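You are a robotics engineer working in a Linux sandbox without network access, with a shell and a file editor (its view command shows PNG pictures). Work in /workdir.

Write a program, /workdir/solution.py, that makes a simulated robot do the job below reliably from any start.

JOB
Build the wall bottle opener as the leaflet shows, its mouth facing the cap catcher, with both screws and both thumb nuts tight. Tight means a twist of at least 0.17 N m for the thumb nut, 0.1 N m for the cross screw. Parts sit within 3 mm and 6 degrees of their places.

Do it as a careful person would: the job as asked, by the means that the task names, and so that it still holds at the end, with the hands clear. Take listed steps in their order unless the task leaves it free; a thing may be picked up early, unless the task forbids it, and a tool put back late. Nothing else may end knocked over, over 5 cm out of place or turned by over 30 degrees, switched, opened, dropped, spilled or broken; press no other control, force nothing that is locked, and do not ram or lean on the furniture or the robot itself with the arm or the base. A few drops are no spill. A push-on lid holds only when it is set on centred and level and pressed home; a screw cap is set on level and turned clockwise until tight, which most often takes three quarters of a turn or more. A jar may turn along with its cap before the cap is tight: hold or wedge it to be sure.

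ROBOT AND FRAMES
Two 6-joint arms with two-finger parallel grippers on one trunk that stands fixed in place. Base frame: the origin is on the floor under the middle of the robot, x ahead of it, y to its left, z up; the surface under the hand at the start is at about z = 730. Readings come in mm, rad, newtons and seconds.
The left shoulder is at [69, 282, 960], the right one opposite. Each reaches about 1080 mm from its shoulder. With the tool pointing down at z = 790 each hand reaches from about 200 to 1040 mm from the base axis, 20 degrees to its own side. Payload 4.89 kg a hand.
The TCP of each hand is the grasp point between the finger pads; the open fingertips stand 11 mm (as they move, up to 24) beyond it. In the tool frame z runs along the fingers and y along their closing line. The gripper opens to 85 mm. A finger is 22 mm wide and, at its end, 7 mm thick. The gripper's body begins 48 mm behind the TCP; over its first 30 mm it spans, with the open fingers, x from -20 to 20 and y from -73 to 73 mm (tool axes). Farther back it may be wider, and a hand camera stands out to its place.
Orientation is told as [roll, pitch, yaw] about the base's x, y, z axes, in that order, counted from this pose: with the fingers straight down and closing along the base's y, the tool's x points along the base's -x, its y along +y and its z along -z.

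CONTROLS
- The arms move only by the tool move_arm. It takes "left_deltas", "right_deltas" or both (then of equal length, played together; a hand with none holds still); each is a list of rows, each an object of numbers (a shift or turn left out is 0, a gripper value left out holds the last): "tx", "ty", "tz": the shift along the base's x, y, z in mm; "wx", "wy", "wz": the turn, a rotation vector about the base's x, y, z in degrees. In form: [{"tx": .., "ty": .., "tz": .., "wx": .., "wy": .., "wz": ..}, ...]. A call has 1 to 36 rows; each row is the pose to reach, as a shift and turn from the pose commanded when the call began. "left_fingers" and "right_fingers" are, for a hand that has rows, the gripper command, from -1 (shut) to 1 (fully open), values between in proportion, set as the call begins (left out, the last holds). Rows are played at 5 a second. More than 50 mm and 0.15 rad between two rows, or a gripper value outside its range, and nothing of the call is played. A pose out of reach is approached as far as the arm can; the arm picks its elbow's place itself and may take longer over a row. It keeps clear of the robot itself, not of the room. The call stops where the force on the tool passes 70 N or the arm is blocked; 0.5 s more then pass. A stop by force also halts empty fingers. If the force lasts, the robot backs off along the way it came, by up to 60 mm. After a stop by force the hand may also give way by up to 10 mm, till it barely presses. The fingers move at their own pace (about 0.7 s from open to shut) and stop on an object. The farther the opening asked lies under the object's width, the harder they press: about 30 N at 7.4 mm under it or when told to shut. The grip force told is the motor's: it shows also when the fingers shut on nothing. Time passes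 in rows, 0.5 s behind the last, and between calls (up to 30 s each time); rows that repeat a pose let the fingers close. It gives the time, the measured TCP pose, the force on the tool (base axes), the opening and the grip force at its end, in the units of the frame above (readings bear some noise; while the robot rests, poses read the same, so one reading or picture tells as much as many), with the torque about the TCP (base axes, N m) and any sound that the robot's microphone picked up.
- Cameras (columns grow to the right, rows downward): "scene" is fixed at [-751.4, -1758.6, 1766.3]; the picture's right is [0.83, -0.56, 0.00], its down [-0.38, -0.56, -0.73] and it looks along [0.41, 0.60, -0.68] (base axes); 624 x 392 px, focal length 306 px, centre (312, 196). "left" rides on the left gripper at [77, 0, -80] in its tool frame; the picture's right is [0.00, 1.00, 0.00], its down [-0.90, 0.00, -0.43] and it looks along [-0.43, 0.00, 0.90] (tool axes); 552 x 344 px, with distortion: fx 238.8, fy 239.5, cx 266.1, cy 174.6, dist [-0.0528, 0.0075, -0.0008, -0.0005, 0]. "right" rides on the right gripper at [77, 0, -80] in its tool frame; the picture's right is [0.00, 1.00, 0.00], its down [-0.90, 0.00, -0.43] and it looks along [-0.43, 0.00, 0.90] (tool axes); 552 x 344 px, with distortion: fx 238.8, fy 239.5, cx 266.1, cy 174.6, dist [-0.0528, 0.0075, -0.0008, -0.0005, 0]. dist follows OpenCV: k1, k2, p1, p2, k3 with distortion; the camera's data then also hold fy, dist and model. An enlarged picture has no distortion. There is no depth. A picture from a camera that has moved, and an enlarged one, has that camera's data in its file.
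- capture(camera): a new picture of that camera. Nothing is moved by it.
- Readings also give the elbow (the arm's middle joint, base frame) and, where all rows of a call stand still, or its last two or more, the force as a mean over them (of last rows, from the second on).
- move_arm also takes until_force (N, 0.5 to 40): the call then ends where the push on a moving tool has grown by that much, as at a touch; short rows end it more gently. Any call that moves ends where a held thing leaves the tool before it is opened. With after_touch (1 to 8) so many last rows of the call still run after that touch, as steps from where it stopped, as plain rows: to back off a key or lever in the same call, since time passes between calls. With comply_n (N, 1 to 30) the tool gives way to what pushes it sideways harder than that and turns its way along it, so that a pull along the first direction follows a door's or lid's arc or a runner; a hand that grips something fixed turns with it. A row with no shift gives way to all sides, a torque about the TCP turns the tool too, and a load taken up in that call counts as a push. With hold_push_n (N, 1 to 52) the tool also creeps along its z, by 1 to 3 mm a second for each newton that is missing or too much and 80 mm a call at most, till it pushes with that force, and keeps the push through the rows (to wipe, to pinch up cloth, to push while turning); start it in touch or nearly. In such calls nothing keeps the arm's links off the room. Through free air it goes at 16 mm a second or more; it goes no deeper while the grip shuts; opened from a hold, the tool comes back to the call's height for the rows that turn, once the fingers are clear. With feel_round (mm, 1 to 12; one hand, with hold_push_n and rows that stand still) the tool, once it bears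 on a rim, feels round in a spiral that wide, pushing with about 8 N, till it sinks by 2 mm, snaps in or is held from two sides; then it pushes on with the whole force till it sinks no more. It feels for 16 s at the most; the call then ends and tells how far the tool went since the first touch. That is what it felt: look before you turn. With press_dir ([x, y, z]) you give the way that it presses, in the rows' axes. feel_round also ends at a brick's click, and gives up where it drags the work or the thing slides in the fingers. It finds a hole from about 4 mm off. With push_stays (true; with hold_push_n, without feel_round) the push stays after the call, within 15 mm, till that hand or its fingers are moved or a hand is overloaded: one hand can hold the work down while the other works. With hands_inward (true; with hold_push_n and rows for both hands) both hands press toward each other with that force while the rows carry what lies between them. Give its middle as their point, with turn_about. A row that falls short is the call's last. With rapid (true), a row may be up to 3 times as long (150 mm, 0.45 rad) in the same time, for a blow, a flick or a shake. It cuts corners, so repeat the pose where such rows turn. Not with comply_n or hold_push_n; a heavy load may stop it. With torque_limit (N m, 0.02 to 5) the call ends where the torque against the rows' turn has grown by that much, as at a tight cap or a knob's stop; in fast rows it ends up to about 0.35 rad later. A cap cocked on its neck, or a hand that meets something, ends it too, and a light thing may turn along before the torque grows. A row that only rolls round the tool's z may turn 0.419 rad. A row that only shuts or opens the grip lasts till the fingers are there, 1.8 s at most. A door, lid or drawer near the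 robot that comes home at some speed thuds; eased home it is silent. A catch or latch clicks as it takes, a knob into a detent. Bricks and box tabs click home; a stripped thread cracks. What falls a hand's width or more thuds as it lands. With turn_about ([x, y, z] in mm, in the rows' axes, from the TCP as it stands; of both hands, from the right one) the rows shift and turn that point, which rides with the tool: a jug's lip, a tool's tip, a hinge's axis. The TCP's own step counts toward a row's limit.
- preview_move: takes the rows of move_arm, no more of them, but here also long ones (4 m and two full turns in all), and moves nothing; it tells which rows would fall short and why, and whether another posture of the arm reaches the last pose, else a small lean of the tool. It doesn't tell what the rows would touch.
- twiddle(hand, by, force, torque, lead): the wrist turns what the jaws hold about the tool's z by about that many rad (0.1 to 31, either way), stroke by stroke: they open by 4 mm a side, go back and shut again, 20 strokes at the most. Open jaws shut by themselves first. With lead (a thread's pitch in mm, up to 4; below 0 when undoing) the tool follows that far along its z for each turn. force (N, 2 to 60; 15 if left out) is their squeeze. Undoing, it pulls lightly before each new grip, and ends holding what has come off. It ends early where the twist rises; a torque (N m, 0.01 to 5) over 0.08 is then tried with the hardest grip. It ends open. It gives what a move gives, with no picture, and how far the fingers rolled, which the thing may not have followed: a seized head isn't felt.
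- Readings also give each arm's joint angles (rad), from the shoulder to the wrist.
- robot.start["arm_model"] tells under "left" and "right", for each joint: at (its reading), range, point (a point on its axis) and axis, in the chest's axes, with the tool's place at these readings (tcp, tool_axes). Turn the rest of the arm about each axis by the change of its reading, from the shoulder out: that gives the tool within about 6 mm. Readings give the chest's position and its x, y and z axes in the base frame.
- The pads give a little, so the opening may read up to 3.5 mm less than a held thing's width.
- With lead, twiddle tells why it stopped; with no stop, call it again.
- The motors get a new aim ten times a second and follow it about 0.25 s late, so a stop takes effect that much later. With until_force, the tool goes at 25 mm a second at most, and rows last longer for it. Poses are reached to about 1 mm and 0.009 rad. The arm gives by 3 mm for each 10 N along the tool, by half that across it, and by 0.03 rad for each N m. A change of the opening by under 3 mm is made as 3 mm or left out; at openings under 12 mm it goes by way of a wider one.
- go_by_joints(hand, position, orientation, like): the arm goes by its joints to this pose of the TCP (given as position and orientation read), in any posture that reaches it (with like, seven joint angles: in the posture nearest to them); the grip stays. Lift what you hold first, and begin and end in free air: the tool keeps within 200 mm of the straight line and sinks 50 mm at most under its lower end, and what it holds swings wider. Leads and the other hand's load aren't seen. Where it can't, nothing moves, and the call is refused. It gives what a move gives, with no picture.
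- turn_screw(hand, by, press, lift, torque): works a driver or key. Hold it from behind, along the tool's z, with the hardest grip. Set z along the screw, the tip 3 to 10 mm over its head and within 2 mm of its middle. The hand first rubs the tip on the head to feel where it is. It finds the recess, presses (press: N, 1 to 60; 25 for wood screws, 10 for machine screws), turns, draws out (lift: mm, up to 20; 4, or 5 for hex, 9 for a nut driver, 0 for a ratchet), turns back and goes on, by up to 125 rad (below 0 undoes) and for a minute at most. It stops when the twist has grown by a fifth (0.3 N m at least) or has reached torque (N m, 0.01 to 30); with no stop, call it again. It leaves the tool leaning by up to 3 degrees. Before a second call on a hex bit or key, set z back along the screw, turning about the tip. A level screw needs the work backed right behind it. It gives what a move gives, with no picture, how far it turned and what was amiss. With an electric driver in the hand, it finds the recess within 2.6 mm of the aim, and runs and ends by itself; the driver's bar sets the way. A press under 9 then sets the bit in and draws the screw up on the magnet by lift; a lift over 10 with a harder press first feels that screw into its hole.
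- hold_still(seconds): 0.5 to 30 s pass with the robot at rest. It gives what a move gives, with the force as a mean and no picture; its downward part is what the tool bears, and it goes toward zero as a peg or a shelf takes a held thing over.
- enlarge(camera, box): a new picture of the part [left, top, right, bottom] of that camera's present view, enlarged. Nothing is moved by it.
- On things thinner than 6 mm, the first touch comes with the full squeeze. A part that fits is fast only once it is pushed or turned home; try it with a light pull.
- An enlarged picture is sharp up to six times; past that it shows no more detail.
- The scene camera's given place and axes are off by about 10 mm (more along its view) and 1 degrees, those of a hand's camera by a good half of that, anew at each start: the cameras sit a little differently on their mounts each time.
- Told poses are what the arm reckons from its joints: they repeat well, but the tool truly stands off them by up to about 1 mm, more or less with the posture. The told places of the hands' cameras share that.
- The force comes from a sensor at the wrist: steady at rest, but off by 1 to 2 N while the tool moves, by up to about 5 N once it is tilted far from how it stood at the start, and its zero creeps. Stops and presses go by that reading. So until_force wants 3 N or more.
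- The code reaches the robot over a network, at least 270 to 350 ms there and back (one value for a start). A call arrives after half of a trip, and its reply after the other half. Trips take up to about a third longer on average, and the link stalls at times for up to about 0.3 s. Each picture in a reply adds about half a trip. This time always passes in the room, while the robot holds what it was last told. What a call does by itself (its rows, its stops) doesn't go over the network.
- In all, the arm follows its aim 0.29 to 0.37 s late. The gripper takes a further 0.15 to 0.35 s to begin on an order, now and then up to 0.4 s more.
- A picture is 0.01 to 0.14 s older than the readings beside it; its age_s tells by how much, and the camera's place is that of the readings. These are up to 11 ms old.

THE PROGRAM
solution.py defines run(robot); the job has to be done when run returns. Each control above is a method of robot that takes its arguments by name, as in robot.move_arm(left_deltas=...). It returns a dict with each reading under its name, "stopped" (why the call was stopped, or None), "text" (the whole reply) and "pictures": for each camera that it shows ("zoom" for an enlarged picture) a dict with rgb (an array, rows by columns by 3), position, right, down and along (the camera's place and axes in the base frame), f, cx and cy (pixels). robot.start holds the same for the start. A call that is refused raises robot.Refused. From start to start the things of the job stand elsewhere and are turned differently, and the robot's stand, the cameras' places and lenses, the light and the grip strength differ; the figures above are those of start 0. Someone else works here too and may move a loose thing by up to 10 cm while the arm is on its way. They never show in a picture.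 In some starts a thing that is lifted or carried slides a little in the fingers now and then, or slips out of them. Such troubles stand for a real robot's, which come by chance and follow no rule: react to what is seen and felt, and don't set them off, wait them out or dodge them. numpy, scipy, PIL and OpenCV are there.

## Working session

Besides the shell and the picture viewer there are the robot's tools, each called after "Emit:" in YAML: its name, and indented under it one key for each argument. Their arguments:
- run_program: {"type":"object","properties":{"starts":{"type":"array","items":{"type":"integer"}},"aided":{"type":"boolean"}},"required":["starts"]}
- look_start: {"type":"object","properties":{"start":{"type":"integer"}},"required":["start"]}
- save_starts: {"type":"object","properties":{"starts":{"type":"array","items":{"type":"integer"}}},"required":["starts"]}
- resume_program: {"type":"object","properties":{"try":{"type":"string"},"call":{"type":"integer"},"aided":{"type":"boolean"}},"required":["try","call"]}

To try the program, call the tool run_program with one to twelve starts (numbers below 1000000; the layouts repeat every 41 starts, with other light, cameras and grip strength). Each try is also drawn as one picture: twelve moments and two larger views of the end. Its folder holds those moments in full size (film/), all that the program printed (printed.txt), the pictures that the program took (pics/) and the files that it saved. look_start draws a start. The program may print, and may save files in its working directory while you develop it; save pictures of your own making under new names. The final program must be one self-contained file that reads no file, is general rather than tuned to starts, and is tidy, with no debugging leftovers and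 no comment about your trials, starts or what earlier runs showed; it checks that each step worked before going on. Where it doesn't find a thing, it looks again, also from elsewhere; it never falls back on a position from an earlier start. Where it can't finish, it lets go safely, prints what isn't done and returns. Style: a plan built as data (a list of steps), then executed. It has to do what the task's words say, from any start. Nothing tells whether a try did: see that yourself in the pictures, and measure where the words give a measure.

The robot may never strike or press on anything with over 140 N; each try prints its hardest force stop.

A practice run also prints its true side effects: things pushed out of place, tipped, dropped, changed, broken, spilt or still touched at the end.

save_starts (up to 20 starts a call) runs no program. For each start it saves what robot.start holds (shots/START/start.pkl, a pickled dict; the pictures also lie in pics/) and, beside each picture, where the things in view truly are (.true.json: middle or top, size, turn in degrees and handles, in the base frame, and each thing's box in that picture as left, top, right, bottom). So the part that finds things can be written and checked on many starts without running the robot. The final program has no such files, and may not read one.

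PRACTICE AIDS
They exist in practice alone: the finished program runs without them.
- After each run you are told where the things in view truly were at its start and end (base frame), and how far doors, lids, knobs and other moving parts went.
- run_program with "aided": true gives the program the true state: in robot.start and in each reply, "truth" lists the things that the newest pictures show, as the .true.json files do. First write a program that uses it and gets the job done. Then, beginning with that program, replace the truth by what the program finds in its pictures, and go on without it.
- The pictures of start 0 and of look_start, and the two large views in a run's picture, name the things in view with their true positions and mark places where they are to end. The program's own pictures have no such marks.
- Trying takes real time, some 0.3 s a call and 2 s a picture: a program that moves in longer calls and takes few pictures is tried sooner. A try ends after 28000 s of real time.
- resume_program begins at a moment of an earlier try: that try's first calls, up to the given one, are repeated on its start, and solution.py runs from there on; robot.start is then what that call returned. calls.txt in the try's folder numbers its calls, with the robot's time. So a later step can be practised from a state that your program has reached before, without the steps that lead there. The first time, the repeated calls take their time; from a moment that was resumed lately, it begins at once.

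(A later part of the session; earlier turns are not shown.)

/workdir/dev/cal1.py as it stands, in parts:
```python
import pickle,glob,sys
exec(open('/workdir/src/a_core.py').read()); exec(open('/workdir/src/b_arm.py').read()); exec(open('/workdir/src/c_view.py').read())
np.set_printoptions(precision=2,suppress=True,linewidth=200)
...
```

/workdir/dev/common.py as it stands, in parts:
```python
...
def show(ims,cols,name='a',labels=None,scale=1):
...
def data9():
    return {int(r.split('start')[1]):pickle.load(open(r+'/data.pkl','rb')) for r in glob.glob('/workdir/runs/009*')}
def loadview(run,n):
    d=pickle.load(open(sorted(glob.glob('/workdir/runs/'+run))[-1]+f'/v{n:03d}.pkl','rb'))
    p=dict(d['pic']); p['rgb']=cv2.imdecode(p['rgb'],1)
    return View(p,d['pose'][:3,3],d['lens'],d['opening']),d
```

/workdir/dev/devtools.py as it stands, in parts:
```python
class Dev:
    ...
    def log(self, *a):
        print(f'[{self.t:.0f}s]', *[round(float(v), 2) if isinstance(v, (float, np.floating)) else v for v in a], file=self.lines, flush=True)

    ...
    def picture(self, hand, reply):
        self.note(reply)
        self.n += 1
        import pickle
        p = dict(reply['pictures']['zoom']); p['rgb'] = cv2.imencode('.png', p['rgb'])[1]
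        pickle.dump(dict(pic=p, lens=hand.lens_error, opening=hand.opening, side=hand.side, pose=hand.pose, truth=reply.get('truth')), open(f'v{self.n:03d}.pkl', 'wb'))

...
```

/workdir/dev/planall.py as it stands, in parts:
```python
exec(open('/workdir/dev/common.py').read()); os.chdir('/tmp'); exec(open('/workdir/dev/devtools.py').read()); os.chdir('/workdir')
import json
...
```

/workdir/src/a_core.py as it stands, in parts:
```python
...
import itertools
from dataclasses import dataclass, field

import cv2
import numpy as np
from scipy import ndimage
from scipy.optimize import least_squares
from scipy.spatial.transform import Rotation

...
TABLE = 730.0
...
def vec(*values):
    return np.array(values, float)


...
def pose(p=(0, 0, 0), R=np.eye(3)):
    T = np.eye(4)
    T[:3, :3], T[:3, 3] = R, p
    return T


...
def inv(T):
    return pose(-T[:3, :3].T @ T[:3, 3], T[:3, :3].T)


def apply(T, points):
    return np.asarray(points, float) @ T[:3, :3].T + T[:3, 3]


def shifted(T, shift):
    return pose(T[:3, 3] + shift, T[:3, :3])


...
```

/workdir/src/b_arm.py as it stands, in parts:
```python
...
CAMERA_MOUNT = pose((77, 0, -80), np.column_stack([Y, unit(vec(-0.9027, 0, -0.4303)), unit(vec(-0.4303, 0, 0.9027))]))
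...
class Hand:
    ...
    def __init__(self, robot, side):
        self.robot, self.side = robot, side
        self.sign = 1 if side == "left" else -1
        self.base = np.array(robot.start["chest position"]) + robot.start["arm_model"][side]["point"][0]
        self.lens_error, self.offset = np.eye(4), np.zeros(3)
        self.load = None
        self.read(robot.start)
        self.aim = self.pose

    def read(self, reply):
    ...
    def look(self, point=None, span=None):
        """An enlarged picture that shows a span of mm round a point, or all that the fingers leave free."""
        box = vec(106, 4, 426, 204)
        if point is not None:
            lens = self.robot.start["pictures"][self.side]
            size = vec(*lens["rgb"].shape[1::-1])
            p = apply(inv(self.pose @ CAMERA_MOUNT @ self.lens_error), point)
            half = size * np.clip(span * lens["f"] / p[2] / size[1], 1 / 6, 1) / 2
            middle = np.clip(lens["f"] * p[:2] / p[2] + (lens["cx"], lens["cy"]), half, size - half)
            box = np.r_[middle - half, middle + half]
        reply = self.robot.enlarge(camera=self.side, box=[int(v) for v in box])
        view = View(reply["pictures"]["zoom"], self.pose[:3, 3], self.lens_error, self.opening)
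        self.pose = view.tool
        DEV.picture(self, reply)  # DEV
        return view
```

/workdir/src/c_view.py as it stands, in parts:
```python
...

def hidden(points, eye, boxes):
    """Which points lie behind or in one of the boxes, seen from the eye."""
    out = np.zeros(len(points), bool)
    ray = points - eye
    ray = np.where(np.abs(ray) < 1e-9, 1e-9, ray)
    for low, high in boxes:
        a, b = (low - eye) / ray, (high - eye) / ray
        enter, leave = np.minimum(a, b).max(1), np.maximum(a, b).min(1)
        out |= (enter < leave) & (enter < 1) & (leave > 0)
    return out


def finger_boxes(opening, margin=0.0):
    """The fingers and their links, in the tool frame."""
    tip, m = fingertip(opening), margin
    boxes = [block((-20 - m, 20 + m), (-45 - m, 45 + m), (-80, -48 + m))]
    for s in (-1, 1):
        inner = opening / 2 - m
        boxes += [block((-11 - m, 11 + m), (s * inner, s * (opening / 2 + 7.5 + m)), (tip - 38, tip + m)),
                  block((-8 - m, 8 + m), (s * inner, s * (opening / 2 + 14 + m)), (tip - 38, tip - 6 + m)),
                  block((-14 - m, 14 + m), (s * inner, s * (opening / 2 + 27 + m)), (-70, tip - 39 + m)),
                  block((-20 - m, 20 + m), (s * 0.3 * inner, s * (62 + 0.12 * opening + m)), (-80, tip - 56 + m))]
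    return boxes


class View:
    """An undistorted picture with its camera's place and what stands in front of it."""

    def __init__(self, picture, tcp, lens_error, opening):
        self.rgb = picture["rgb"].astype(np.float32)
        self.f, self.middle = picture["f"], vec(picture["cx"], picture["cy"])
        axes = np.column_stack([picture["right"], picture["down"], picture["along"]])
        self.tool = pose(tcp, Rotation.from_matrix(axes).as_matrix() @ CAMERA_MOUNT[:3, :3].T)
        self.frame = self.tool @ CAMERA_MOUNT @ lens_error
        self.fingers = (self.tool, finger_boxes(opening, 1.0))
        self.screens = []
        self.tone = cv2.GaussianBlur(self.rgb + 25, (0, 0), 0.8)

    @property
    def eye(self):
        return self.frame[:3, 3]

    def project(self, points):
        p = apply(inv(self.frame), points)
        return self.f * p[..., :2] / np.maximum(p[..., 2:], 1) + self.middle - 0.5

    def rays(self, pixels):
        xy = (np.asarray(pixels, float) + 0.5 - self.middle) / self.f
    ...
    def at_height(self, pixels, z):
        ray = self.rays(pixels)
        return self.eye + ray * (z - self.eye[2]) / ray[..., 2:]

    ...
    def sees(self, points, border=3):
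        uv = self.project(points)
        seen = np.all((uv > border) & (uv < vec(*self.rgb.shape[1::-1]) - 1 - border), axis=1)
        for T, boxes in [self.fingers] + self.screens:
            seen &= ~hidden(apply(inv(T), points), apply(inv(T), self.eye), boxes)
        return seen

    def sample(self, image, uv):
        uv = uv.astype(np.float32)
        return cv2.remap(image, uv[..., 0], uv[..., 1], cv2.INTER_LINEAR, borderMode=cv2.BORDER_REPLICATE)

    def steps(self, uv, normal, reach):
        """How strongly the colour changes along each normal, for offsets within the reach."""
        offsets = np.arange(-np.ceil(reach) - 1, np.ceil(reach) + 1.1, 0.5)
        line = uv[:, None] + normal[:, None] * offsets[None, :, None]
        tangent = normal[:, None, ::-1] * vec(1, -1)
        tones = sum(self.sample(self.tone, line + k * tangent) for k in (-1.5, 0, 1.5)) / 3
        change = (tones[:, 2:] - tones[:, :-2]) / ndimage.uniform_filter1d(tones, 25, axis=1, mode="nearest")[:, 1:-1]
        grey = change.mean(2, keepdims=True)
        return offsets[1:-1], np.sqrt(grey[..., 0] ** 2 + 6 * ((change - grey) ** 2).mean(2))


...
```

View /workdir/pics/a.png

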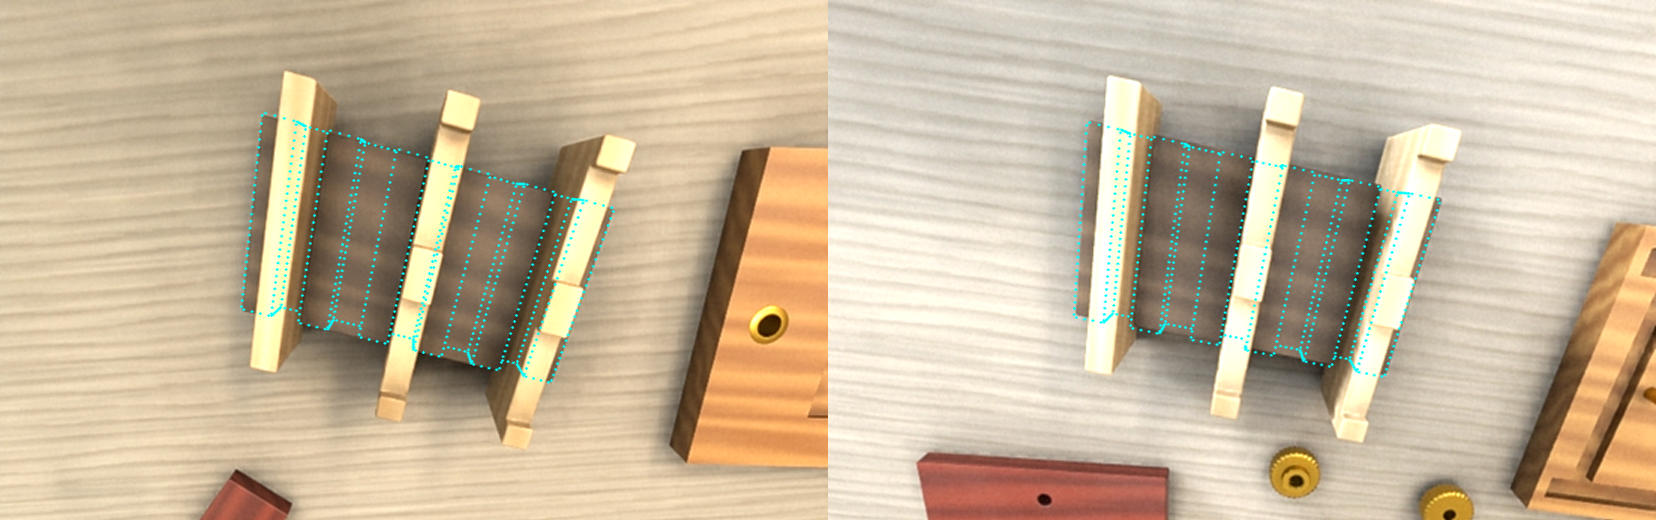

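```bash
cd /workdir; mkdir -p old; cp -r src old/src_ctx3; python3 - <<'E'
import re
s=open('src/c_view.py').read()
old=s[s.index('class View:'):s.index('    @property\n    def eye')]
new='''# Colours are logarithms: red over green, green over blue and brightness, counted from the table's colour. Each material
# has a mean, a spread and the correlations between the three.
MATERIALS = {
    "table": ((0, 0, -0.04), (0.014, 0.017, 0.12), (0.5, -0.3, -0.3)),
    "paper": ((-0.01, -0.03, 0.2), (0.017, 0.018, 0.08), (0.5, -0.1, -0.1)),
    "black": ((0.01, -0.03, -0.83), (0.016, 0.018, 0.14), (0.3, 0, 0)),
    "green": ((-0.38, 0.29, -0.43), (0.045, 0.052, 0.15), (-0.8, 0.5, -0.5)),
    "oak": ((0.23, 0.27, -0.24), (0.03, 0.051, 0.13), (0.5, -0.6, -0.2)),
    "maple": ((0.12, 0.19, -0.11), (0.044, 0.056, 0.29), (0.9, -0.8, -0.8)),
    "walnut": ((0.12, 0.11, -0.63), (0.024, 0.033, 0.23), (0.7, -0.2, -0.1)),
    "redwood": ((0.46, 0.04, -0.73), (0.054, 0.031, 0.14), (0.7, -0.3, -0.3)),
    "red": ((0.9, 0.02, -0.67), (0.144, 0.05, 0.29), (0.8, -0.8, -0.8)),
    "brass": ((0.2, 0.88, -0.52), (0.042, 0.097, 0.27), (0.7, -0.8, -0.6)),
}


def likelihood(colours, material):
    mean, spread, (ab, al, bl) = MATERIALS[material]
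    whiten = np.linalg.cholesky(np.linalg.inv(np.outer(spread, spread) * [[1, ab, al], [ab, 1, bl], [al, bl, 1]])).T
    z = cv2.transform(colours, np.column_stack([whiten, -whiten @ mean]))
    return np.float32(np.linalg.det(whiten)) * cv2.pow(1 + cv2.transform(z * z, np.full((1, 3), 0.25)), -3.5)


class View:
    """An undistorted picture from a hand's camera, with the camera's place and what stands in front of it."""

    def __init__(self, picture, hand):
        self.hand, self.rgb = hand, picture["rgb"].astype(np.float32)
        self.f, self.middle = picture["f"], vec(picture["cx"], picture["cy"])
        axes = Rotation.from_matrix(np.column_stack([picture["right"], picture["down"], picture["along"]])).as_matrix()
        self.reading = pose(hand.pose[:3, 3] + hand.offset, axes @ CAMERA_MOUNT[:3, :3].T)
        self.finger_boxes, self.screens = finger_boxes(hand.opening, 1.0), []
        self.tone = cv2.GaussianBlur(self.rgb + 25, (0, 0), 0.8)
        self.mount()

    def mount(self):
        """Places the camera by what is known of its hand."""
        self.tool = shifted(self.reading, -self.hand.offset)
        self.frame = self.tool @ CAMERA_MOUNT @ self.hand.lens_error

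    @cached_property
    def colours(self):
        logs = np.log(cv2.GaussianBlur(self.rgb, (0, 0), 0.7) + 8)
        return cv2.transform(logs, np.array([[1, -1, 0], [0, 1, -1], [1 / 3] * 3]))

    @cached_property
    def likelihoods(self):
        return sum(likelihood(self.colours - self.hand.table_colour, material) for material in MATERIALS)

    def share(self, material):
        """How likely each pixel is to show a material. Steel has no colour of its own: it is what is grey, and small
        enough to stand out from its surroundings."""
        colours = self.colours - self.hand.table_colour
        if material != "steel":
            return likelihood(colours, material) / self.likelihoods
        size = colours.shape[1::-1]
        scale = self.scale(self.at_height(vec(*size) / 2, TABLE))
        small = cv2.resize(np.clip(colours * 80 + 128, 0, 255).astype(np.uint8), None, None, 0.5 / scale, 0.5 / scale, cv2.INTER_AREA)
        surroundings = (cv2.resize(cv2.medianBlur(small, 13), size).astype(np.float32) - 128) / 80
        contrast = np.linalg.norm((colours - surroundings) * np.float32([8, 8, 3]), axis=-1)
        grey = np.exp(-((np.hypot(colours[..., 0] + 0.015, colours[..., 1] + 0.035) / 0.13) ** 4))
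        return np.minimum(cv2.GaussianBlur(np.minimum(contrast, 1.5) * grey, (0, 0), 0.6 * scale), 1)

    def outline(self, screens, margin=0.0):
        """The pixels that show boxes, each given with its pose."""
        mask = np.zeros(self.rgb.shape[:2], np.uint8)
        for T, box in screens:
            corners = apply(T, corners_of(box + [[-margin], [margin]]))
            if self.scale(corners).max() > 0:
                cv2.fillConvexPoly(mask, cv2.convexHull(np.clip(self.project(corners), -9999, 9999).round().astype(np.int32)), 1)
        return mask > 0

'''
s=s.replace(old,new)
s=s.replace('''def hidden(points''','''def corners_of(box):
    return np.array(list(itertools.product(*box.T)))


def hidden(points''')
s=s.replace("for T, boxes in [self.fingers] + self.screens:\n            seen &= ~hidden(apply(inv(T), points), apply(inv(T), self.eye), boxes)",
"for T, boxes in [(self.tool, self.finger_boxes)] + self.screens:\n            seen &= ~hidden(apply(inv(T), points), apply(inv(T), self.eye), boxes)")
s=s.replace('''    def sample(self, image, uv):
        uv = uv.astype(np.float32)
        return cv2.remap(image, uv[..., 0], uv[..., 1], cv2.INTER_LINEAR, borderMode=cv2.BORDER_REPLICATE)

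''','')
s=s.replace("sum(self.sample(self.tone, line + k * tangent) for","sum(sample(self.tone, line + k * tangent, cv2.BORDER_REPLICATE) for")
s=s.replace('''def finger_boxes(''','''def sample(image, uv, border=cv2.BORDER_CONSTANT):
    return cv2.remap(image, uv.astype(np.float32), None, cv2.INTER_LINEAR, borderMode=border)


def finger_boxes(''')
open('src/c_view.py','w').write(s)
s=open('src/a_core.py').read()
s=s.replace("from dataclasses import dataclass, field\n","from dataclasses import dataclass, field\nfrom functools import cached_property\n").replace("from scipy.optimize import least_squares\n","")
open('src/a_core.py','w').write(s)
s=open('src/b_arm.py').read()
s=s.replace("self.lens_error, self.offset = np.eye(4), np.zeros(3)","self.lens_error, self.offset, self.table_colour = np.eye(4), np.zeros(3), None")
s=s.replace('View(reply["pictures"]["zoom"], self.pose[:3, 3], self.lens_error, self.opening)','View(reply["pictures"]["zoom"], self)')
open('src/b_arm.py','w').write(s)
s=open('dev/common.py').read()
s=s[:s.index('def loadview')]+'''class FakeHand:
    def __init__(s,T,opening,lens,colour=None,side=None): s.pose,s.opening,s.lens_error,s.table_colour,s.offset,s.side=T,opening,lens,colour,np.zeros(3),side
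def loadview(run,n):
    d=pickle.load(open(sorted(glob.glob('/workdir/runs/'+run))[-1]+f'/v{n:03d}.pkl','rb'))
    p=dict(d['pic']); p['rgb']=cv2.imdecode(p['rgb'],1)
    return View(p,FakeHand(d['pose'],d['opening'],d['lens'],d.get('colour'),d['side'])),d
def views9(d,k):
    LENS=pickle.load(open('/workdir/dev/lens9.pkl','rb'))
    vs=[(s['tag'],View(s['pic'],FakeHand(s['pose'],s['opening'],LENS[k][s['side']],None,s['side']))) for s in d['shots'] if s['tag']!='fing']
    for side in ('left','right'):
        c=np.median(np.concatenate([v.colours[::4,::4].reshape(-1,3) for g,v in vs if g=='survey' and v.hand.side==side]),0)
        for g,v in vs:
            if v.hand.side==side: v.hand.table_colour=c
    return vs
'''
open('dev/common.py','w').write(s)
E
cat > /tmp/b.py <<'E'
exec(open('/workdir/dev/planall.py').read().split("if __name__")[0])
D=data9(); ims=[]; cl=[]
for k in (20,34,18,28,9,37):
    vs=views9(D[k],k); sv=[v for g,v in vs if g=='survey']
    t0=time.time()
    if k in (20,34,18): ims+=[np.dstack([sv[i].share('steel')*255]*3) for i in (1,2,5,6)]
    for g,v in vs:
        if g[0]=='cross screw' and len(cl)<8: cl+=[np.hstack([v.rgb[:,138:414],np.dstack([v.share('steel')*255]*3)[:,138:414]])]
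    print(time.time()-t0)
show(ims+cl,4,scale=.8)
E
python3 /tmp/b.py
```

```text
0.08643674850463867
0.07051372528076172
0.07310771942138672
0.020585298538208008
1.4066696166992188e-05
1.7642974853515625e-05
```

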